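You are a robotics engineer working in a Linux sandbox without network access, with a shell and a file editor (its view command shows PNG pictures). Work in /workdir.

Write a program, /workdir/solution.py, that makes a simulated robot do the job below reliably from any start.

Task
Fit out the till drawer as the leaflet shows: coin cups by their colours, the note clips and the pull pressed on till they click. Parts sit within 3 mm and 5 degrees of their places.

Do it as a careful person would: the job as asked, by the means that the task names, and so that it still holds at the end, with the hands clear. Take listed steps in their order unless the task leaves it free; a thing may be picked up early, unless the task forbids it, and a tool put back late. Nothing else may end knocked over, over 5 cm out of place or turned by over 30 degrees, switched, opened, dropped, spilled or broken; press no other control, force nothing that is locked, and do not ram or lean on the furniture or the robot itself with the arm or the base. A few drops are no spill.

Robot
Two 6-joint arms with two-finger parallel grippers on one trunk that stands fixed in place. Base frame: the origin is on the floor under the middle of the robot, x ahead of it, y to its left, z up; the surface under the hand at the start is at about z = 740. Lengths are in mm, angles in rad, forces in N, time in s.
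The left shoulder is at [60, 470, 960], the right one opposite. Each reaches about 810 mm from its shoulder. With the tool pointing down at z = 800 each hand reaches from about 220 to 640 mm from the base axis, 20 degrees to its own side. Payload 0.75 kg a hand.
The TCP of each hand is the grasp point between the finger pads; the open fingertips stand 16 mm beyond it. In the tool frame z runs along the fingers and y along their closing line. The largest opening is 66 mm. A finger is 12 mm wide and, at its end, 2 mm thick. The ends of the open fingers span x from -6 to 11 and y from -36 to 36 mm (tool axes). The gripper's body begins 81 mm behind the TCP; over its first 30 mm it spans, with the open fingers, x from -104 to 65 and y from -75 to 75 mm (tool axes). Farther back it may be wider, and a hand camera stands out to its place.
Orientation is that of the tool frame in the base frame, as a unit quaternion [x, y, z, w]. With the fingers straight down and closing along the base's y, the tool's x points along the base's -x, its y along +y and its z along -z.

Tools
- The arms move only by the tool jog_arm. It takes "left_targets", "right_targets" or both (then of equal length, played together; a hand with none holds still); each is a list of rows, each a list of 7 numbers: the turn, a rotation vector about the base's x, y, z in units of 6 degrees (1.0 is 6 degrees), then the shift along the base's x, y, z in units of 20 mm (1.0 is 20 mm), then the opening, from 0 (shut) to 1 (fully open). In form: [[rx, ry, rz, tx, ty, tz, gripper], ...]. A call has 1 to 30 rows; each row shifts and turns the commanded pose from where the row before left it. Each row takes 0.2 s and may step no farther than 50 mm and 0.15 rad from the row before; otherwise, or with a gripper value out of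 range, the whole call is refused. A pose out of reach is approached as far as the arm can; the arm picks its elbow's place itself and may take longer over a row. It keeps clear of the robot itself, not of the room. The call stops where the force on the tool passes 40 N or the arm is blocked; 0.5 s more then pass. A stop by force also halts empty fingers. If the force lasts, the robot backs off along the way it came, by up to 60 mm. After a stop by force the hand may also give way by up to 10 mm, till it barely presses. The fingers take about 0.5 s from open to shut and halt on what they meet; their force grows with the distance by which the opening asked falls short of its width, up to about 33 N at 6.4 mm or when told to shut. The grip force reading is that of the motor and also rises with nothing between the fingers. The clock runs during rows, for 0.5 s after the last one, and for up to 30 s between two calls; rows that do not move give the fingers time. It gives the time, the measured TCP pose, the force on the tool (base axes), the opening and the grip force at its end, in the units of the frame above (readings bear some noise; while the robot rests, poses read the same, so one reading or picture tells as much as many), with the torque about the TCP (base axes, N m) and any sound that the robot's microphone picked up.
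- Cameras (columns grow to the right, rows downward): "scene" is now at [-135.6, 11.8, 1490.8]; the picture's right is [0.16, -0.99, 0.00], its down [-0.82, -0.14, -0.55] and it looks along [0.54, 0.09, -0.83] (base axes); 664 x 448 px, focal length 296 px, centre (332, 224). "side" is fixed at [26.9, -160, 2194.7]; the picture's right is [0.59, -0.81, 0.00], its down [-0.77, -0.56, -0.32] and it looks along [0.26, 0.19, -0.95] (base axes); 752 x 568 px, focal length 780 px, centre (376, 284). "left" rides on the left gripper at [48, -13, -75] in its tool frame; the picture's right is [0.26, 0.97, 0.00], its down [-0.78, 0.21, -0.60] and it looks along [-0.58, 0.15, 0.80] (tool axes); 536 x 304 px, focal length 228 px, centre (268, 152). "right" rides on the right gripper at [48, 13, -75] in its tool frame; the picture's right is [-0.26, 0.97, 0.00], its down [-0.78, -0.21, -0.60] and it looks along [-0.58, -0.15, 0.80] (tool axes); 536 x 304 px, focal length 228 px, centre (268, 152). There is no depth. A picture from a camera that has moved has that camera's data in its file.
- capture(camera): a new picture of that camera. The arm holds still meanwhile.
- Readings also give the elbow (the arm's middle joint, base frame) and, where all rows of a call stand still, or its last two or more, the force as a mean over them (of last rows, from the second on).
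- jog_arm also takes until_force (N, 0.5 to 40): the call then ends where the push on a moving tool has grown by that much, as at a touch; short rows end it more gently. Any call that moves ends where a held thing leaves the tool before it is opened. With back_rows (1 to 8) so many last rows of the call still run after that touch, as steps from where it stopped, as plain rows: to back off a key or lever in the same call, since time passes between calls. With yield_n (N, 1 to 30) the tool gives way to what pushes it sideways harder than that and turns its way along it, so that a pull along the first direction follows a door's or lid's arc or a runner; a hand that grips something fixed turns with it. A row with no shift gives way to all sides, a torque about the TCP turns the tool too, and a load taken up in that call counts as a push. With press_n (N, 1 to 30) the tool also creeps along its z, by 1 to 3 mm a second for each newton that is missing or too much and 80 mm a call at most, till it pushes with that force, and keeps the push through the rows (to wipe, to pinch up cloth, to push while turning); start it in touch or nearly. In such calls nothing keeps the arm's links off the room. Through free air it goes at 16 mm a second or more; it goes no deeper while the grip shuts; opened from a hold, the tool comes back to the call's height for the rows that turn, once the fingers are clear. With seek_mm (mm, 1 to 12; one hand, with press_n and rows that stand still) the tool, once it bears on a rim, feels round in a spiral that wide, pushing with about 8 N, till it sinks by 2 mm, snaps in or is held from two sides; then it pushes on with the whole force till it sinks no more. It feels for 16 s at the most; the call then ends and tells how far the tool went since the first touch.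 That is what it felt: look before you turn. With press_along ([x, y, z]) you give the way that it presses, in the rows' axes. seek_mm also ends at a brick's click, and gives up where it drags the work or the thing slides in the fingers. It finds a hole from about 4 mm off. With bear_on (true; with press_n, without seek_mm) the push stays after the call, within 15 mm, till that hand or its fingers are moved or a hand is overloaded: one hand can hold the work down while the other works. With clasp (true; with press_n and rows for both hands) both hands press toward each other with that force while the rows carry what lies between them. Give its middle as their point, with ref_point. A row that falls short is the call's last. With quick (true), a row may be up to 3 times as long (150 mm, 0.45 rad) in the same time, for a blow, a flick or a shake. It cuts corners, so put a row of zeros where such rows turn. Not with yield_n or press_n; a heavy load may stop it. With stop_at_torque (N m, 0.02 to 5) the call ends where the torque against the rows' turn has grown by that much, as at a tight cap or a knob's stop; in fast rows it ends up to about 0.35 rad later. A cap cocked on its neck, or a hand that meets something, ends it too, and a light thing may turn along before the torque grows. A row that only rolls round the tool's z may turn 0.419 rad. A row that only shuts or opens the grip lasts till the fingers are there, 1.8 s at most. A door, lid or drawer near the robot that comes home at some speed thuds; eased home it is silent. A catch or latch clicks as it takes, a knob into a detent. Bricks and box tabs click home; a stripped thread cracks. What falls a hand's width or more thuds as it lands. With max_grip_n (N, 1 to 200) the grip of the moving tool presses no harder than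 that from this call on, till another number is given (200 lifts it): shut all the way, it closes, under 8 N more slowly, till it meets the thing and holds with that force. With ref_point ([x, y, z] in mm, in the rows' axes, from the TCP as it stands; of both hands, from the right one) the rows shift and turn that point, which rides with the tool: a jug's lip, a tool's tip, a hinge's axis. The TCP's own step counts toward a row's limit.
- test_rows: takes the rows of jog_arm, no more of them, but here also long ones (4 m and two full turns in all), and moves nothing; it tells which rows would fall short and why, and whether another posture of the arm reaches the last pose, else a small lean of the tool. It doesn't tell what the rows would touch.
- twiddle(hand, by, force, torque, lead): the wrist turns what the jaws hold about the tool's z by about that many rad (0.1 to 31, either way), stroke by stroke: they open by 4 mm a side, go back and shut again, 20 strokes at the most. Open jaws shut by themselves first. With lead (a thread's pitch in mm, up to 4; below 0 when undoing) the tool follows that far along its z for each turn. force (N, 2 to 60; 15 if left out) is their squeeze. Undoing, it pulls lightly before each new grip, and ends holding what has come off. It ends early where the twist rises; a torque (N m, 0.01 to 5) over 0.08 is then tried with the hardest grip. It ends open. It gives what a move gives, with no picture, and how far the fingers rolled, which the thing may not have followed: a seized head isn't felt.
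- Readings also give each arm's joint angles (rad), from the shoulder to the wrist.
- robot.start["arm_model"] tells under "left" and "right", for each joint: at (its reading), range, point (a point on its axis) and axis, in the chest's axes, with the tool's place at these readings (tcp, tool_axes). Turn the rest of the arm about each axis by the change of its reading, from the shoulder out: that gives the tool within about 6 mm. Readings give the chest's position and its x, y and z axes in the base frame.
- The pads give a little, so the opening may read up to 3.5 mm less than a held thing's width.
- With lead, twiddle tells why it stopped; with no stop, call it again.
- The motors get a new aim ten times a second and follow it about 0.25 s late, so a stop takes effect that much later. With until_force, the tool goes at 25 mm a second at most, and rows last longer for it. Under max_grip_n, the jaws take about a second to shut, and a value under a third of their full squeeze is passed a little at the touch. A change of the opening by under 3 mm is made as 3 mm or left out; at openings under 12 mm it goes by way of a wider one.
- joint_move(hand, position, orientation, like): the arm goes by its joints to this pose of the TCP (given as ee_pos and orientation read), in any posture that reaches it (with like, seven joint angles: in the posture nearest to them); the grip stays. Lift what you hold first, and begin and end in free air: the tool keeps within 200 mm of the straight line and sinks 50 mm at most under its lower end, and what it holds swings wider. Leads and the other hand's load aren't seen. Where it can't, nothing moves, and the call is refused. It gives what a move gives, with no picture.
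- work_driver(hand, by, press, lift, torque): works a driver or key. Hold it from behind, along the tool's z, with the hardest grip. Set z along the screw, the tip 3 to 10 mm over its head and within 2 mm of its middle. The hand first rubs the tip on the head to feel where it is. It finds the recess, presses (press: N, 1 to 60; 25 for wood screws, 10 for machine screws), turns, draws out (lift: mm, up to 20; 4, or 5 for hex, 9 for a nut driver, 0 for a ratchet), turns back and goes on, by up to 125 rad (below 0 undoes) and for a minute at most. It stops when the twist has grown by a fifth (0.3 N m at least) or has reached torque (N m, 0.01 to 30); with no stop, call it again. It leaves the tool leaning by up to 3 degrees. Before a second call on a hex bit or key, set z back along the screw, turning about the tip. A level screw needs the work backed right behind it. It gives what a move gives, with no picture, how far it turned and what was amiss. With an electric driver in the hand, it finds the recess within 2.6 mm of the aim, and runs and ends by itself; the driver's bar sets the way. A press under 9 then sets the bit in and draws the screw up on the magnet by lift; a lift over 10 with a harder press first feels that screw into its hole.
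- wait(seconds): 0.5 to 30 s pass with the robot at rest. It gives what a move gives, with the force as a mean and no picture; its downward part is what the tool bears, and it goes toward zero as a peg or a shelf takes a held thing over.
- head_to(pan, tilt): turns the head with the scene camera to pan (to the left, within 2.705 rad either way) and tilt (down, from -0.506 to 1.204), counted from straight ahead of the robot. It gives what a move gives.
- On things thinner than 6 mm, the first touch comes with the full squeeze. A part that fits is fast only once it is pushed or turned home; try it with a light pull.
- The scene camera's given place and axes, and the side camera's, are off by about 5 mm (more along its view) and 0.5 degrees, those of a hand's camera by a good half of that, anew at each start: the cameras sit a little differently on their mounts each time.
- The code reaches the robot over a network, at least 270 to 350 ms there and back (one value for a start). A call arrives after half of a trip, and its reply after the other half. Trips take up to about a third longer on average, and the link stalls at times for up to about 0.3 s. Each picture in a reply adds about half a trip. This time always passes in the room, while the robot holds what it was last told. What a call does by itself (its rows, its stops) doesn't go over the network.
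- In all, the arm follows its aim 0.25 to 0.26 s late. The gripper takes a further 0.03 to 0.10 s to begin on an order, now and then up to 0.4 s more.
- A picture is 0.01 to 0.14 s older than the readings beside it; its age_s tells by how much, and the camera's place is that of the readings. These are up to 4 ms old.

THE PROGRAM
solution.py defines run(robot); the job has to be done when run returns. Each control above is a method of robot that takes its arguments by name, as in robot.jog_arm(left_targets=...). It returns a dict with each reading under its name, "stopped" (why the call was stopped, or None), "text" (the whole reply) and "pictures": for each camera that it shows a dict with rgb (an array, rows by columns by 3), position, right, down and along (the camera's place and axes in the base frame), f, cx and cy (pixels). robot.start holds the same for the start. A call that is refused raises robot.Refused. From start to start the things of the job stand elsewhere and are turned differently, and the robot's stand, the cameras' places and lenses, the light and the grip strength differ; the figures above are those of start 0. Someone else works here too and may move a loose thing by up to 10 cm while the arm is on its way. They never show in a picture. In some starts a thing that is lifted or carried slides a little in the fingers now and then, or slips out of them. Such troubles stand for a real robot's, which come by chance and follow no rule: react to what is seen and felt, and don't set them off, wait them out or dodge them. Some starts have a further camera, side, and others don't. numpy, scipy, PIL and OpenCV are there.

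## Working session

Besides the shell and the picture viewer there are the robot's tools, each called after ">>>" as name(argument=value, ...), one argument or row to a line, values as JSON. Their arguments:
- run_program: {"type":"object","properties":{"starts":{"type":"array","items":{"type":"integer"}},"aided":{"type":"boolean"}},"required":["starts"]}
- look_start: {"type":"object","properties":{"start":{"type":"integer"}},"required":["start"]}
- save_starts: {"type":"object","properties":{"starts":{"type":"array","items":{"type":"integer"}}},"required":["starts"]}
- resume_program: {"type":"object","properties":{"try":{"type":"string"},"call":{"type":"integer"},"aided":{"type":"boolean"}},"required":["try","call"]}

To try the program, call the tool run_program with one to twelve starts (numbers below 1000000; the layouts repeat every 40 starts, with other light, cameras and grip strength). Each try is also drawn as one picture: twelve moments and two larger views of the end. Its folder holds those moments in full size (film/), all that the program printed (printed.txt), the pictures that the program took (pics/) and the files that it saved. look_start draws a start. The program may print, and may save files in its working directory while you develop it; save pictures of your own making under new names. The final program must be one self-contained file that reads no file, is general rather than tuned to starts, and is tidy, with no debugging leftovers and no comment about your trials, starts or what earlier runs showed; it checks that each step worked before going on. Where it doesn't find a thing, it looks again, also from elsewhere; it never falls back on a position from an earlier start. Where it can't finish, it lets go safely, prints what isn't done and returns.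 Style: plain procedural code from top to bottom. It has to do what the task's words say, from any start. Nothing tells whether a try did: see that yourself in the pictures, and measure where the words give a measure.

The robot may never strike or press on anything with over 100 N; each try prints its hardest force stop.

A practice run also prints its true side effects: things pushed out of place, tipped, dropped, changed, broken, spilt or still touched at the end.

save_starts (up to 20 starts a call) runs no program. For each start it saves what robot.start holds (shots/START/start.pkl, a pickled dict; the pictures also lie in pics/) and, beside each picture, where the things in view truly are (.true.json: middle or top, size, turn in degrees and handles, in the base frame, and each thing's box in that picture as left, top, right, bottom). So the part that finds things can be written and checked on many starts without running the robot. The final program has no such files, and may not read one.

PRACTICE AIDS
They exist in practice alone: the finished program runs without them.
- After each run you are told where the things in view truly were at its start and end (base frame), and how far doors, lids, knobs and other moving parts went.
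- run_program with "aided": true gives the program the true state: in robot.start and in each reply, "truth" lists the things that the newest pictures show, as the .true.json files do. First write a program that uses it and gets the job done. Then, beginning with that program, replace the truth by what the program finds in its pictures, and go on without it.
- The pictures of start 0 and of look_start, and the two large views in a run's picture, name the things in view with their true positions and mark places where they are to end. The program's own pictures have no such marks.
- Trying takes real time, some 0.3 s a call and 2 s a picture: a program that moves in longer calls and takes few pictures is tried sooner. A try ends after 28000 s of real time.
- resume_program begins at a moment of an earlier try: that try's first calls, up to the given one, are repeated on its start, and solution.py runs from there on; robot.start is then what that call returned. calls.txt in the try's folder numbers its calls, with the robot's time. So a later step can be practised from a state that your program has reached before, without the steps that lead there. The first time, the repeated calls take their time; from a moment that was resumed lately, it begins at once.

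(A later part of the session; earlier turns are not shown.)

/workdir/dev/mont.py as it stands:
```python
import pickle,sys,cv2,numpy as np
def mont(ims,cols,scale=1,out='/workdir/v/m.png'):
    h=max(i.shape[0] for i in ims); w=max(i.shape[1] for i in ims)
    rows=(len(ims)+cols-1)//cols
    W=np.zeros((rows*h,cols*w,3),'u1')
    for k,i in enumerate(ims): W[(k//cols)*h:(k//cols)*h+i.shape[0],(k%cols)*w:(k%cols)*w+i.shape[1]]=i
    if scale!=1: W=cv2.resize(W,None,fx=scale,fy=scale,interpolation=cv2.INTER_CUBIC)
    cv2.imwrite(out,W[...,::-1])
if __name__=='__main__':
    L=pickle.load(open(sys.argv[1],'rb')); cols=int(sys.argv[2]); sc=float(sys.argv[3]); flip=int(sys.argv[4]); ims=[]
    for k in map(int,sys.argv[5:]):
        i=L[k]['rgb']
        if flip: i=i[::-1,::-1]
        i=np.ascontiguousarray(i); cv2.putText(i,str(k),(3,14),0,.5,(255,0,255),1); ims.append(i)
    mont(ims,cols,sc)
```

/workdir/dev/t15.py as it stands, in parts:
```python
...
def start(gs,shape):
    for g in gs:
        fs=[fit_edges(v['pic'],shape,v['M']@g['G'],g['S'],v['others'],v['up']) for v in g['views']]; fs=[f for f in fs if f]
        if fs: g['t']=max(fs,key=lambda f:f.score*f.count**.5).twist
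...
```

```bash
cd /workdir; ls dev runs; cat dev/lib.py; cat dev/ex.py; cat dev/pm.py; cat dev/t10.py; cat solution.py
```

```text
dev:
__pycache__
boxfit.pkl
ex.py
finger.pkl
found9.pkl
kin.py
lib.py
models.py
mont.py
pm.py
shapefit.py
shapes1.pkl
t1.py
t10.py
t11.py
t12.py
t13.py
t14.py
t15.py
t16.py
t17.py
t2.py
t3.py
t4.py
t5.py
t6.py
t7.py
t8.py
t9.py
vc.py
views58.pkl
views9.pkl

runs:
003_start2
004_start0
005_start21
006_start14
006_start20
007_start3
007_start4
007_start5
007_start7
008_start3
008_start61
009_start42
009_start50
009_start55
009_start56
009_start58
009_start64
009_start66
009_start73
"""loads src/*.py into this namespace, plus drawing helpers"""
import os; os.environ['OMP_NUM_THREADS']=os.environ['OPENBLAS_NUM_THREADS']='1'
import glob,pickle,time,sys
for _f in sorted(glob.glob('/workdir/src/[0-9]*.py')): exec(compile(open(_f).read(),_f,'exec'))
np.set_printoptions(precision=2,suppress=True,linewidth=170)
from mont import mont
def overlay(pic,bodies,show=None,scale=2,gamma=.7,up=np.array([0,0,-1.])):
    im=cv2.resize((np.clip(pic.rgb/np.percentile(pic.rgb,98),0,1)**gamma*255).astype('u1'),None,fx=scale,fy=scale,interpolation=cv2.INTER_CUBIC)
    sc=stage(pic,bodies,up)
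    for k,(s,M) in enumerate(bodies):
        if show is not None and k not in show: continue
        P=apply(M,s.points); ok=P[:,2]>15; uv=project(pic,P); ok&=(uv>0).all(1)&(uv<pic.size).all(1)
        if not ok.any(): continue
        P=P[ok]; tn=s.tangents[ok]@M[:3,:3].T; v=trace(pic,sc,uv[ok])[0]>P[:,2]-.3
        for a,b in zip(project(pic,(P-.45*tn)[v]),project(pic,(P+.45*tn)[v])):
            cv2.line(im,tuple((((a+.5)*scale-.5)*16).astype(int).tolist()),tuple((((b+.5)*scale-.5)*16).astype(int).tolist()),(255,0,255),1,cv2.LINE_AA,4)
    return im
def campose(p):
    M=shift(*p['position']); M[:3,:3]=Rotation.from_matrix(np.array([p['right'],p['down'],p['along']]).T).as_matrix(); return M
def mount0(s):
    r=np.array([.256*s,.9667,0]); a=np.array([-.577,.1528*s,.8022]); M=shift(48,-13.3*s,-74.2); M[:3,:3]=Rotation.from_matrix(np.array([r,np.cross(a,r),a]).T).as_matrix(); return M
def shapefit(build,b,free,colour,groups,iters=5,step=2.5,wide=2.,lim=2.):
    """groups: list of dict(views=[dict(pic,M (camera<-group frame),arg,others)], G (group frame->shape, refined), S prior cov)"""
    b=dict(b)
    for it in range(iters):
        cache={}; H=np.eye(len(free))*.02; g=np.zeros(len(free)); sc=[]; keep=[]
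        for gr in groups:
            gr.setdefault('t',np.zeros(6)); A=inv(gr['S']); ga=-A@gr['t']; B=np.zeros((6,len(free)))
            for v in gr['views']:
                arg=v.get('arg')
                if arg not in cache:
                    mk=lambda b:build(b) if arg is None else build(b,arg)
                    P0=mk(b); S=solid(P0,colour,step); rows=edge_samples(P0,step)
                    pts=lambda P:np.array([P[k][i]+(P[k][j]-P[k][i])*t for k,i,j,t in rows])
                    base=pts(P0); from scipy.spatial import cKDTree; ix=cKDTree(base).query(S.points)[1]
                    cache[arg]=S,np.stack([(pts(mk({**b,k:b[k]+.01}))-base)[ix]/.01 for k in free],2)
                S,dP=cache[arg]; M=v['M']@gr['G']@frame_of(gr['t']); v['body']=(S,M); up=v.get('up',np.array([0,0,-1.]))
                if 'own' in v:
                    f=fit_edges(v['pic'],S,M,v['own'],v.get('others',[]),up)
                    if f is None: continue
                    M=M@frame_of(f.twist); v['body']=(S,M)
                e=visible_edges(v['pic'],S,M,v.get('others',[]),up)
                if len(e.index)<10: continue
                s=max(.8,wide*.6**it); off,st=edge_peaks(v['pic'],e,int(3*s+2))
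                w=st*np.exp(-.5*(off/s)**2); W=w.sum(1); y=(w*off).sum(1)/(W+1e-12); W=W/(W+.15); sc.append(W.mean()); v['score']=W.mean(); W=W/(2+len(W)/60)
                Js=np.einsum('ni,nik->nk',e.slope[:,:3],dP[e.index]); J=e.slope; Wm=np.diag(W)
                if 'own' in v:
                    y=y+J@f.twist; Wm=Wm-Wm@J@inv(J.T@Wm@J+inv(v['own']))@J.T@Wm
                A=A+J.T@Wm@J; ga+=J.T@Wm@y; B+=J.T@Wm@Js; H+=Js.T@Wm@Js; g+=Js.T@Wm@y
            H-=B.T@inv(A)@B; g-=B.T@inv(A)@ga; keep.append((gr,A,ga,B))
        d=np.clip(np.linalg.solve(H,g),-lim,lim)
        for gr,A,ga,B in keep: gr['t']=gr['t']+np.linalg.solve(A,ga-B@d)
        for k,x in zip(free,d): b[k]=round(b[k]+float(x),2)
    print(np.percentile(sc,[10,50,90]),' '.join(f'{k}={b[k]}±{s:.1f}' for k,s in zip(free,np.sqrt(np.diag(inv(H))))))
    return b
def SD(*a): return np.diag(np.array(a,float)*[1,1,1,DEG,DEG,DEG])**2
def setup0(start):
    world.nodes=[]; world.cov=np.zeros((0,0))
    world.upper_arm=solid([block(-30,85,-35,35,-20,330)],'black',12); world.forearm=solid([block(-30,30,-35,35,-30,320)],'black',12)
    world.arms=[add_arm('left',1,start),add_arm('right',-1,start)]
    return {a.name:a for a in world.arms}
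def fake_start(L):
    st=dict(next(p for p in L if 'left_ee_pos' in p['state'])['state']); st['pictures']={}
    for h,s in(('left',1),('right',-1)):
        C=forward(s,read_joints(st,h,s))@mount0(s); st['pictures'][h]=dict(position=C[:3,3],right=C[:3,0],down=C[:3,1],along=C[:3,2])
    return st
def truthpose(t): return shift(*t['centre'])@spin(Z,t['yaw']*DEG)
import numpy as np, pickle, time, os, sys
from kin import *
np.set_printoptions(precision=2,suppress=True,linewidth=150)
class Ex:
    def __init__(s,robot):
        s.robot=robot; s.r=robot.start; s.cmd={h:s.pose(h) for h in SIDE}; s.g={h:1.0 for h in SIDE}; s.log=[]
    def pose(s,h):
        return T(Rot.from_quat(s.r[h+'_orientation']).as_matrix(),s.r[h+'_ee_pos'])
    def go(s,h,p,R,g=None,step=30,rel='meas',still=0,quiet=False,**kw):
        if g is not None: s.g[h]=g
        M0=s.pose(h) if rel=='meas' else s.cmd[h]
        M=T(R,p); q,dist=ik(h,M)
        if dist>603: print('far',dist)
        d=M[:3,3]-M0[:3,3]; w=Rot.from_matrix(R@M0[:3,:3].T).as_rotvec()
        n=int(min(30,max(1,np.ceil(np.linalg.norm(d)/step),np.ceil(np.linalg.norm(w)/0.12))))
        rows=[list(np.degrees(w)/6/n)+list(d/20/n)+[s.g[h]]]*n+[[0]*6+[s.g[h]]]*still
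        t=time.time()
        r=s.robot.jog_arm(**{h+'_targets':rows},**kw); s.r=r; s.cmd[h]=M
        M1=s.pose(h)
        if not quiet: print('go',h[0],np.array(p),'err',M1[:3,3]-p,np.degrees(Rot.from_matrix(M1[:3,:3]@R.T).as_rotvec()),'F',r[h+'_wrist_force'],r[h+'_width'],r['stopped'],round(time.time()-t,1),r['time_s'],[k+str(r[k]) for k in r if 'reach' in k or 'sound' in k or 'hear' in k])
        return r
    def snap(s,cam,tag=''):
        r=s.robot.capture(camera=cam)
        p=dict(r['pictures'][cam]); p['cam']=cam; p['tag']=tag; p['truth']=r.get('truth'); p['state']={k:v for k,v in s.r.items() if k not in('pictures','text','truth')}
        s.log.append(p); return p
    def save(s): pickle.dump(s.log,open('log.pkl','wb'))
class Jx:
    def __init__(s,robot): s.robot=robot; s.cmd={}; s.r=robot.start; s.g={h:1. for h in SIDE}; s.log=[]
    def jm(s,h,M):
        s.cmd[h]=ik(h,M)[0]; s.r=s.robot.joint_move(hand=h,position=M[:3,3].tolist(),orientation=Rot.from_matrix(M[:3,:3]).as_quat().tolist())
    def play(s,h,qs,g=None,**kw):
        if g is not None: s.g[h]=g
        Ms=[fk(h,q) for q in [s.cmd[h]]+list(qs)]
        R=[list(np.degrees(Rot.from_matrix(b[:3,:3]@a[:3,:3].T).as_rotvec())/6)+list((b-a)[:3,3]/20)+[s.g[h]] for a,b in zip(Ms,Ms[1:])]
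        s.r=s.robot.jog_arm(**{h+'_targets':R},**kw); s.cmd[h]=np.array(qs[-1]); return s.Q(h)
    def Q(s,h): return np.delete(s.r[h+'_joint angles'],2)
    def to(s,h,p,R,g=None):
        q=ik(h,T(R,p))[0]; c=s.cmd[h]
        for n in range(1,60):
            Ms=[fk(h,c+(q-c)*i/n) for i in range(n+1)]
            if all(np.linalg.norm((b-a)[:3,3])<45 and Rot.from_matrix(b[:3,:3]@a[:3,:3].T).magnitude()<.14 for a,b in zip(Ms,Ms[1:])): break
        qs=[c+(q-c)*i/n for i in range(1,n+1)]
        for k in range(0,n,30): s.play(h,qs[k:k+30],g)
        if s.r['stopped'] or any('reach' in k for k in s.r): print('!!',p,s.r['stopped'],[s.r[k][-70:] for k in s.r if 'reach' in k])
    snap=Ex.snap; save=Ex.save
from lib import *
CLIP=dict(w=9.,y0=-9.,y1=9.,h=14.,jw=9.,ji=5.2,jo=8.,jl=-12.,tw=7.,tz=4.,tt=1.2,by=-80.,bz=-20.,ey=-92.,ez=-15.)
def clip_p(b):
    g=Record(**b)
    return [block(-g.w,g.w,g.y0,g.y1,0,g.h)]+[block(-g.jw,g.jw,s*g.ji,s*g.jo,g.jl,0) for s in(-1,1)]+[prism([(g.y0,g.tz-g.tt),(g.y0,g.tz+g.tt),(g.by,g.bz+g.tt),(g.by,g.bz-g.tt)],X,-g.tw,g.tw),prism([(g.by,g.bz+g.tt),(g.by,g.bz-g.tt),(g.ey,g.ez-g.tt),(g.ey,g.ez+g.tt)],X,-g.tw,g.tw)]
PULL=dict(L=38.,y0=-15.,y1=-5.,h=8.,c=2.,px=24.,pw=6.,ph=6.,y2=7.,r=2.7,y3=15.)
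def pull_p(b):
    g=Record(**b); o=[(g.y0,-g.h+g.c),(g.y0,g.h-g.c),(g.y0+g.c,g.h),(g.y1-g.c,g.h),(g.y1,g.h-g.c),(g.y1,g.c-g.h),(g.y1-g.c,-g.h),(g.y0+g.c,-g.h)]
    return [prism(o,X,-g.L,g.L)]+[block(s*g.px-g.pw,s*g.px+g.pw,g.y1,g.y2,-g.ph,g.ph) for s in(-1,1)]+[prism(octagon(s*g.px,0,g.r),Y,g.y2,g.y3) for s in(-1,1)]
RAIL=dict(L=100.,t=4.5,h=36.,fl=100.,f0=4.5,f1=30.,fh=4.)
def rail_p(b):
    g=Record(**b); return [block(-g.L,g.L,-g.t,g.t,0,g.h),block(-g.fl,g.fl,g.t,g.f1,0,g.fh)]
RACK=dict(x0=50.,x1=70.,y0=-120.,y1=120.,h=13.,e=18.,eh=3.)
def rack_p(b):
    g=Record(**b); return [block(s*g.x0,s*g.x1,g.y0,g.y1,0,g.h) for s in(-1,1)]+[block(-g.x0,g.x0,g.y0,g.y0+g.e,0,g.eh),block(-g.x0,g.x0,g.y1-g.e,g.y1,0,g.eh)]
LEAF=dict(L=210.,t=1.,y=110.,h=300.)
def leaf_p(b):
    g=Record(**b); return [prism([(0,0),(2,0),(g.y+2,g.h),(g.y,g.h)],Y,-g.L,g.L)]
def loadviews():
    V=pickle.load(open('views9.pkl','rb'))
    for v in V: v['pic']=picture(v)
    return V
def asworld(v,skip=()):
    world.nodes=[]; world.cov=np.zeros((0,0)); world.arms=[]
    world.bench=add_node('bench',None,shift(z=740),spread_of(.1,.01))
    cam=add_node('cam',None,v['C'],spread_of(.5,.1))
    for n,s,M in v['bodies']+[('limb',)+b for b in v['limbs']]:
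        if not any(k in n for k in skip): add_node(n,None,M,spread_of(.1,.1),s)
    return cam
def findall(v,cam,shape,rests,n,spread=spread_of((4,4,.5),(.5,.5,6)),least=.3):
    out=[]; pic=v['pic']
    for i in range(n):
        B=bodies_in_view(cam,None); S=suggest(pic,cam,shape,np.array(rests),covered(pic,B))
        J=sorted((judge(pic,cam,shape,M,spread,B) for M in S),key=lambda x:-x[0])
        if not J or J[0][0]<least: break
        out.append(J[0]); add_node('found',None,J[0][1],spread,shape)
    return out
from lib import *
SH=dict(box=box_shape(),long=divider_shape(290,SHORT_SLOTS,1,'walnut'),short=divider_shape(208,(-87,-31),-1,'birch'),front=front_shape(),**{c:cup_shape(c) for c in('red','yellow','grey')})
def replay(run,verbose=False,upto=None):
    L=pickle.load(open(f'../runs/{run}/log.pkl','rb'))[:upto]; A=setup0(fake_start(L)); T={}
    tr={}
    for p in L:
        for t in p['truth'] or []: tr.setdefault(t.get('id',str(np.round(np.array(t['centre'])/12)))+t['name'],t)
    things=[]; nc=0
    for t in max((p['truth'] or [] for p in L),key=len) if 'box' not in str(tr) else tr.values():
        n=t['name']; M=truthpose(t)
        if 'box' in n: sh=SH['box']; M=M@shift(z=-27)
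        elif 'cup' in n: sh=SH['grey']
        elif 'pull' in n: continue
        else: sh=SH[[k for k in SH if k in n][0]]
        if any(norm(pose(o)[:3,3]-M[:3,3])<25 and o.name==n for o in things): continue
        things.append(add_node(n,None,M,spread_of((.4,.4,.1),(.05,.05,.4)),sh))
    things.sort(key=lambda t:-t.shape.radius)
    out=[]
    for rep in range(2):
      if rep:
        for a in A.values(): doubt(a,spread_of(.3*DEG,.6)); doubt(a.camera,spread_of(1,.2))
      for k,p in enumerate(L):
        if p['cam'] not in A: continue
        a=A[p['cam']]; take_readings(p['state']); pic=picture(p); a.q=backward(a.side,campose(p)@inv(mount0(a.side))); a.M=forward(a.side,a.q+a.offset+a.slack); s=''
        for t in (a.fingers if a.width>60 and k%5==1 else [])+[t for t in things if 'cup' not in t.name]:
            f=match(pic,a.camera,t)
            if f is None: continue
            ok=f.score>.4 and f.surprise<40 and f.count>25
            if ok: learn(t,a.camera,f)
            s+=f' {t.name.split()[-1][:3]}:{f.count}/{f.score:.2f}/{f.surprise:.0f}'+('' if ok else '!')
        if verbose and rep==verbose-1: print(k,a.name[0],s)
        if rep: out.append(dict(k=k,run=run,tag=p['tag'],cam=p['cam'],pic=pic,C=pose(a.camera),truth=p['truth'],bodies=[(n.name,n.shape,pose(n)) for n in world.nodes if n.shape is not None and n is not a],limbs=[b for o in A.values() for b in limb_bodies(o.side,o.q+o.offset)]))
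    for a in A.values(): print(run,a.name,a.offset/DEG,np.sqrt(np.diag(world.cov)[a.slot])/DEG,twist_of(inv(mount0(a.side))@a.camera.M)[:3])
    return out
if __name__=='__main__':
    t=time.time(); o=replay('009_start50',1); print(time.time()-t)
    V=[v for v in o if v['k'] in(1,3,13,17,21,26)]
    mont([overlay(v['pic'],[(s,inv(v['C'])@M) for s,M in [b[1:] for b in v['bodies']]+v['limbs']]) for v in V],2,.85)
import sys; sys.path.insert(0,'/workdir/dev')
from ex import *
def run(robot):
    e=Jx(robot)
    for h in SIDE: e.jm(h,T(ori(30*SIDE[h]),[330,560*SIDE[h],1000]))
    e.r=robot.head_to(pan=0.05,tilt=0.93); e.snap('scene','scene')
    for h in SIDE:
        s=SIDE[h]
        for p,R in [([330,200,930],ori(-35*s)),([300,60,900],ori(20*s,12,-60*s)),([400,170,880],ori(-95*s)),([280,120,870],ori(-10*s,-20,-10*s)),([430,150,900],ori(-160*s,25,-30*s)),
                    ([300,300,950],ori(0,-25,0)),([420,330,930],ori(0,-15,0)),([300,470,950],ori(0,-25,0)),([450,480,930],ori(0,-15,0)),([420,330,930],ori(-170*s,15,0))]:
            e.to(h,[p[0],p[1]*s,p[2]],R); e.snap(h,'survey')
        e.to(h,[330,560*s,1000],ori(30*s))
    if robot.start['right_ee_pos'][0]%1<.35:
        e.to('right',[300,-170,1000],ori(90,45,90))
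        for g in(1,0):
          for R,p in [(ori(0),[300,40,1010]),(ori(-45),[300,60,1010]),(ori(-90),[300,60,1010]),(ori(-135),[300,60,1010]),(ori(-180),[300,40,1010]),(ori(90),[300,40,1010]),(ori(-90,60,-90),[300,0,1050]),(ori(0,60,-90),[300,0,1050])][::1 if g else -1]:
            e.to('left',p,R,g); e.snap('right','gripper')
    e.save()
```

View /workdir/start0/pics/000_scene.png

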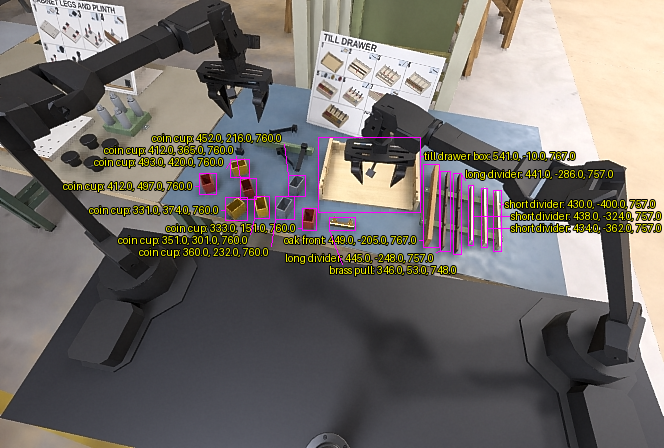

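```bash
cd /workdir; cat dev/kin.py dev/mont.py; cat dev/t14.py; ls shots/0 shots/0/pics; cat shots/0/pics/*scene*.true.json | head -c 2500; cat runs/008_start61/calls.txt | head -30; ls runs/008_start61
```

```text
import numpy as np
from scipy.spatial.transform import Rotation as Rot
def rx(a): c,s=np.cos(a),np.sin(a); return np.array([[1,0,0],[0,c,-s],[0,s,c]])
def ry(a): c,s=np.cos(a),np.sin(a); return np.array([[c,0,s],[0,1,0],[-s,0,c]])
def rz(a): c,s=np.cos(a),np.sin(a); return np.array([[c,-s,0],[s,c,0],[0,0,1]])
def T(R=None,p=(0,0,0)):
    M=np.eye(4)
    if R is not None: M[:3,:3]=R
    M[:3,3]=p
    return M
SIDE={'left':1,'right':-1}
def fk(h,q):
    s=-SIDE[h]
    M=T(rz(s*q[0])@ry(q[1]),(60,470*SIDE[h],960))
    M=M@T(ry(q[2]),(59.55,0,300))@T(rz(s*q[3])@ry(q[4])@rz(s*q[5]),(0,0,300))
    return M@T(None,(0,0,199.7))
def ik(h,M):
    s=-SIDE[h]
    w=M[:3,3]-199.7*M[:3,2]-np.array([60,470*SIDE[h],960])
    hd=np.arctan2(w[1],w[0]); r=np.hypot(w[0],w[1]); d=np.linalg.norm(w)
    L1=np.hypot(59.55,300); L2=300; off=np.arctan2(59.55,300)
    c=np.clip((d*d-L1*L1-L2*L2)/(2*L1*L2),-1,1); e=np.arccos(c)
    q2=np.arctan2(r,w[2])-np.arctan2(L2*np.sin(e),L1+L2*c)-off
    q3=e+off
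    W=(rz(hd)@ry(q2+q3)).T@M[:3,:3]
    q5=np.arccos(np.clip(W[2,2],-1,1)); q4=np.arctan2(W[1,2],W[0,2]); q6=np.arctan2(W[2,1],-W[2,0])
    return np.array([s*hd,q2,q3,s*q4,q5,s*q6]),d
def ori(yaw=0,lean=0,az=0):
    """degrees; fingers lean toward azimuth az"""
    a=np.radians(az)
    return rz(a)@ry(-np.radians(lean))@rz(-a)@rz(np.radians(yaw))@np.diag([-1.,1,-1])
import pickle,sys,cv2,numpy as np
def mont(ims,cols,scale=1,out='/workdir/v/m.png'):
    h=max(i.shape[0] for i in ims); w=max(i.shape[1] for i in ims)
    rows=(len(ims)+cols-1)//cols
    W=np.zeros((rows*h,cols*w,3),'u1')
    for k,i in enumerate(ims): W[(k//cols)*h:(k//cols)*h+i.shape[0],(k%cols)*w:(k%cols)*w+i.shape[1]]=i
    if scale!=1: W=cv2.resize(W,None,fx=scale,fy=scale,interpolation=cv2.INTER_CUBIC)
    cv2.imwrite(out,W[...,::-1])
if __name__=='__main__':
    L=pickle.load(open(sys.argv[1],'rb')); cols=int(sys.argv[2]); sc=float(sys.argv[3]); flip=int(sys.argv[4]); ims=[]
    for k in map(int,sys.argv[5:]):
        i=L[k]['rgb']
        if flip: i=i[::-1,::-1]
        i=np.ascontiguousarray(i); cv2.putText(i,str(k),(3,14),0,.5,(255,0,255),1); ims.append(i)
    mont(ims,cols,sc)
from t10 import *
from pm import *
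import io,contextlib
LEAF.update(y=175,h=245)
V=loadviews(); runs=sorted({v['run'] for v in V})
with contextlib.redirect_stdout(io.StringIO()): X5=replay('005_start21'); X8=replay('008_start61',upto=22)
S=dict(clip=solid(clip_p(CLIP),'black'),pull=solid(pull_p(PULL),'brass'),rail=solid(rail_p(RAIL),'green'),rack=solid(rack_p(RACK),'green'),leaf=solid(leaf_p(LEAF),'white',5))
F={}
for r in runs:
    v=[v for v in V if v['run']==r][0]; cam=asworld(v); outline_table(v['pic'],cam); R=lambda k,*a:[resting(k,*a)]; s=''
    add_node('platform',None,np.eye(4),spread_of(1,1),solid([block(-300,160,-650,650,700,835)],'black',30))
    for name,rests,n in [('leaf',R(S['leaf']),1),('rack',R(S['rack']),1),('rail',R(S['rail']),1),('pull',R(S['pull']),1),('clip',[resting(S['clip'],spin(Y,a*np.pi/2)) for a in(-1,1)]+[shift(z=36)],4)]:
        o=findall(v,cam,S[name],rests,n,least=.1,**(dict(spread=spread_of((8,8,.5),(4,4,3))) if name=='leaf' else {})); F[r,name]=o; s+=f' {name}:'+','.join(f'{x[0]*100:.0f}' for x in o)
    print(r,s,F[r,'rail'][0][1][:2,3],np.arctan2(*F[r,'rail'][0][1][[1,0],0])/DEG//1)
    v['im']=overlay(v['pic'],[(n.shape,inv(v['C'])@n.M) for n in world.nodes if n.name=='found'],scale=3)[100:900,330:1750]
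mont([v['im'] for v in V if 'im' in v][:4],2,.68)
pickle.dump(F,open('found9.pkl','wb'))
for v in X5+X8: v['rgb']=v['pic'].rgb.astype('u1'); v['f']=v['pic'].f; v['cx'],v['cy']=v['pic'].centre+.5; del v['pic']
pickle.dump(X5+X8,open('views58.pkl','wb'))
shots/0:
pics
start.pkl

shots/0/pics:
000_left.json
000_left.png
000_left.true.json
000_right.json
000_right.png
000_right.true.json
000_scene.json
000_scene.png
000_scene.true.json
000_side.json
000_side.png
000_side.true.json
{"time_s": 0.0, "things": [{"name": "till drawer box", "centre": [541.0, -10.0, 767.0], "size": [304.0, 232.0, 54.0], "yaw": -89.0, "tilt": 0, "foot_top_z": [740.0, 794.0], "box": [318, 137, 420, 212]}, {"name": "long divider", "centre": [445.0, -248.0, 757.0], "size": [290.0, 6.0, 26.0], "yaw": -5.0, "tilt": 0, "foot_top_z": [744.0, 770.0], "box": [440, 171, 450, 251]}, {"name": "long divider", "centre": [441.0, -286.0, 757.0], "size": [290.0, 6.0, 26.0], "yaw": -5.0, "tilt": 0, "foot_top_z": [744.0, 770.0], "box": [453, 173, 461, 254]}, {"name": "short divider", "centre": [438.0, -324.0, 757.0], "size": [208.0, 6.0, 26.0], "yaw": -5.0, "tilt": 0, "foot_top_z": [744.0, 770.0], "box": [468, 185, 473, 245]}, {"name": "short divider", "centre": [434.0, -362.0, 757.0], "size": [208.0, 6.0, 26.0], "yaw": -5.0, "tilt": 0, "foot_top_z": [744.0, 770.0], "box": [481, 188, 487, 247]}, {"name": "short divider", "centre": [430.0, -400.0, 757.0], "size": [208.0, 6.0, 26.0], "yaw": -5.0, "tilt": 0, "foot_top_z": [744.0, 770.0], "box": [493, 190, 501, 251]}, {"name": "oak front", "centre": [449.0, -205.0, 767.0], "size": [290.0, 46.0, 12.0], "yaw": 175.0, "tilt": 90, "foot_top_z": [744.0, 790.0], "box": [423, 164, 439, 247]}, {"name": "coin cup", "centre": [412.0, 365.0, 760.0], "size": [32.0, 49.0, 40.0], "yaw":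 -59.0, "tilt": 0, "foot_top_z": [740.0, 780.0], "box": [240, 178, 256, 199]}, {"name": "coin cup", "centre": [412.0, 497.0, 760.0], "size": [32.0, 49.0, 40.0], "yaw": 122.0, "tilt": 0, "foot_top_z": [740.0, 780.0], "box": [199, 173, 216, 194]}, {"name": "coin cup", "centre": [333.0, 151.0, 760.0], "size": [32.0, 49.0, 40.0], "yaw": -86.0, "tilt": 0, "foot_top_z": [740.0, 780.0], "box": [302, 208, 316, 230]}, {"name": "coin cup", "centre": [351.0, 301.0, 760.0], "size": [32.0, 49.0, 40.0], "yaw": -64.0, "tilt": 0, "foot_top_z": [740.0, 780.0], "box": [254, 196, 269, 218]}, {"name": "coin cup", "centre": [493.0, 420.0, 760.0], "size": [32.0, 49.0, 40.0], "yaw": -150.0, "tilt": 0, "foot_top_z": [740.0, 780.0], "box": [230, 159, 249, 177]}, {"name": "coin cup", "centre": [331.0, 374.0, 760.0], "size": [32.0, 49.0, 40.0], "yaw": 58.0, "tilt": 0, "foot_top_z": [740.0, 780.0], "box": [225, 197, 247, 220]}, {"name": "coin cup", "centre": [360.0, 232.0, 760.0], "size": [32.0, 49.0, 40.0], "yaw": -104.0, "tilt": 0, "foot_top_z": [740.0, 780.0], "box": [275, 196, 294, 219]}, {"name": "coin cup", "centre": [452.0, 216.0, 760.0], "size": [32.0, 49.0, 40.0], "yaw": -107.0, "1 1.3 s joint_move
2 4.6 s jog_arm
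3 5.0 s capture
4 6.8 s jog_arm
5 7.1 s capture
6 8.9 s jog_arm
7 9.3 s capture
8 10.9 s jog_arm
9 11.2 s capture
10 13.7 s jog_arm
11 14.0 s capture
12 15.6 s jog_arm
13 16.0 s capture
14 17.4 s jog_arm
15 17.7 s capture
16 19.7 s jog_arm
17 20.1 s capture
18 23.1 s jog_arm
19 23.4 s capture
20 24.9 s jog_arm
21 25.2 s capture
22 26.6 s jog_arm
23 26.9 s capture
24 28.6 s jog_arm
25 28.9 s capture
26 32.1 s jog_arm
27 32.5 s capture
28 35.1 s jog_arm
29 35.4 s capture
30 37.0 s jog_arm
calls.txt
film
film.png
log.pkl
out.txt
pics
printed.txt
solution.py
```

```bash
cd /workdir; python3 - <<'E'
import json,glob,pickle,numpy as np
for s in range(40):
    T=json.load(open(f'shots/{s}/pics/000_scene.true.json'))['things']
    b=[t for t in T if 'box' in t['name']]; f=[t for t in T if 'front' in t['name']]; p=[t for t in T if 'pull' in t['name']]
    print(s,[(t['centre'],t['yaw']) for t in b+f+p],len(T))
E
python3 - <<'E'
import pickle
s=pickle.load(open('/workdir/shots/0/start.pkl','rb')); print(s.keys())
E
```

```text
0 [([541.0, -10.0, 767.0], -89.0), ([449.0, -205.0, 767.0], 175.0), ([346.0, 53.0, 748.0], -91.0)] 16
1 [([406.0, 37.0, 767.0], -88.0), ([386.0, -152.0, 767.0], -179.0), ([248.0, 70.0, 748.0], -97.0)] 16
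2 [([483.0, -128.0, 767.0], 167.0), ([407.0, -327.0, 767.0], 175.0), ([283.0, -28.0, 748.0], -83.0)] 16
3 [([554.0, 2.0, 767.0], -96.0), ([448.0, -225.0, 767.0], 180.0), ([303.0, -11.0, 748.0], -84.0)] 16
4 [([547.0, -42.0, 767.0], -92.0), ([515.0, -237.0, 767.0], 178.0), ([383.0, 45.0, 748.0], -91.0)] 16
5 [([568.0, -48.0, 767.0], -87.0), ([516.0, -251.0, 767.0], -178.0), ([391.0, 29.0, 748.0], -94.0)] 16
6 [([462.0, -25.0, 767.0], -88.0), ([452.0, -205.0, 767.0], -179.0), ([292.0, 35.0, 748.0], -84.0)] 16
7 [([570.0, 62.0, 767.0], -78.0), ([514.0, -155.0, 767.0], -175.0), ([367.0, 27.0, 748.0], -52.0)] 16
8 [([443.0, -56.0, 767.0], -101.0), ([380.0, -258.0, 767.0], 176.0), ([270.0, -88.0, 748.0], -85.0)] 16
9 [([499.0, -26.0, 767.0], -87.0), ([452.0, -248.0, 767.0], -177.0), ([299.0, 72.0, 748.0], -71.0)] 16
10 [([481.0, -107.0, 767.0], -16.0), ([394.0, -287.0, 767.0], 175.0), ([274.0, 30.0, 748.0], -76.0)] 16
11 [([550.0, 66.0, 767.0], -80.0), ([494.0, -146.0, 767.0], -174.0), ([340.0, 144.0, 748.0], -69.0)] 16
12 [([492.0, -15.0, 767.0], -70.0), ([400.0, -219.0, 767.0], 177.0), ([259.0, -28.0, 748.0], -73.0)] 16
13 [([464.0, -10.0, 767.0], 10.0), ([379.0, -202.0, 767.0], 174.0), ([251.0, 57.0, 748.0], -112.0)] 16
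14 [([399.0, 43.0, 767.0], -85.0), ([378.0, -160.0, 767.0], -180.0), ([216.0, 148.0, 748.0], -93.0)] 16
15 [([537.0, 59.0, 767.0], 92.0), ([504.0, -163.0, 767.0], -174.0), ([319.0, 34.0, 748.0], -80.0)] 16
16 [([483.0, -106.0, 767.0], -6.0), ([396.0, -265.0, 763.0], 178.0), ([288.0, -61.0, 748.0], -81.0)] 16
17 [([443.0, 4.0, 767.0], -90.0), ([391.0, -200.0, 767.0], 173.0), ([261.0, 72.0, 748.0], -99.0)] 16
18 [([457.0, -137.0, 767.0], 169.0), ([421.0, -290.0, 763.0], 174.0), ([245.0, -63.0, 748.0], -92.0)] 16
19 [([558.0, 57.0, 767.0], -86.0), ([639.0, -129.0, 763.0], 180.0), ([409.0, 38.0, 748.0], -87.0)] 16
20 [([421.0, -21.0, 767.0], -89.0), ([396.0, -225.0, 767.0], -176.0), ([249.0, -86.0, 748.0], -64.0)] 16
21 [([401.0, -113.0, 767.0], -101.0), ([357.0, -317.0, 767.0], 174.0), ([233.0, -74.0, 748.0], -81.0)] 16
22 [([486.0, 1.0, 767.0], -84.0), ([404.0, -189.0, 767.0], 177.0), ([284.0, 11.0, 748.0], -75.0)] 16
23 [([495.0, -129.0, 767.0], 169.0), ([430.0, -337.0, 767.0], 176.0), ([291.0, -18.0, 748.0], -92.0)] 16
24 [([589.0, -18.0, 767.0], 93.0), ([528.0, -232.0, 767.0], -176.0), ([370.0, -135.0, 748.0], -81.0)] 16
25 [([491.0, -101.0, 767.0], -87.0), ([449.0, -282.0, 767.0], -176.0), ([320.0, -139.0, 748.0], -116.0)] 16
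26 [([529.0, 10.0, 767.0], 5.0), ([497.0, -177.0, 763.0], 177.0), ([318.0, -57.0, 748.0], -108.0)] 16
27 [([565.0, 78.0, 767.0], -84.0), ([553.0, -137.0, 767.0], -174.0), ([365.0, 105.0, 748.0], -93.0)] 16
28 [([490.0, -132.0, 767.0], -97.0), ([430.0, -315.0, 767.0], 178.0), ([303.0, 12.0, 748.0], -74.0)] 16
29 [([450.0, -124.0, 767.0], 7.0), ([376.0, -323.0, 767.0], 178.0), ([235.0, -131.0, 748.0], -73.0)] 16
30 [([418.0, -21.0, 767.0], -101.0), ([373.0, -225.0, 767.0], 175.0), ([255.0, 57.0, 748.0], -92.0)] 16
31 [([520.0, -126.0, 767.0], 4.0), ([462.0, -311.0, 767.0], -176.0), ([356.0, 38.0, 748.0], -85.0)] 16
32 [([510.0, -25.0, 767.0], 90.0), ([501.0, -245.0, 767.0], -179.0), ([349.0, 35.0, 748.0], -83.0)] 16
33 [([613.0, -66.0, 767.0], 102.0), ([539.0, -279.0, 767.0], -180.0), ([421.0, -71.0, 748.0], -99.0)] 16
34 [([443.0, -34.0, 767.0], -99.0), ([360.0, -222.0, 767.0], 173.0), ([277.0, 100.0, 748.0], -89.0)] 16
35 [([500.0, -4.0, 767.0], 103.0), ([400.0, -204.0, 767.0], -180.0), ([270.0, -34.0, 748.0], -87.0)] 16
36 [([477.0, -21.0, 767.0], -80.0), ([472.0, -208.0, 767.0], -176.0), ([304.0, 0.0, 748.0], -87.0)] 16
37 [([514.0, -41.0, 767.0], -85.0), ([507.0, -237.0, 767.0], -175.0), ([348.0, 87.0, 748.0], -92.0)] 16
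38 [([470.0, -80.0, 767.0], -86.0), ([436.0, -295.0, 767.0], -179.0), ([275.0, -159.0, 748.0], -102.0)] 16
39 [([506.0, -18.0, 767.0], -100.0), ([449.0, -217.0, 767.0], -178.0), ([292.0, 2.0, 748.0], -93.0)] 16
dict_keys(['stopped', 'text', 'time_s', 'left_ee_pos', 'left_orientation', 'left_wrist_force', 'left_wrist_torque', 'left_width', 'left_grasp_force', 'left_joint angles', 'left_elbow', 'right_ee_pos', 'right_orientation', 'right_wrist_force', 'right_wrist_torque', 'right_width', 'right_grasp_force', 'right_joint angles', 'right_elbow', 'chest position', 'chest axes', 'head pan, tilt', 'pictures', 'arm_model'])
```

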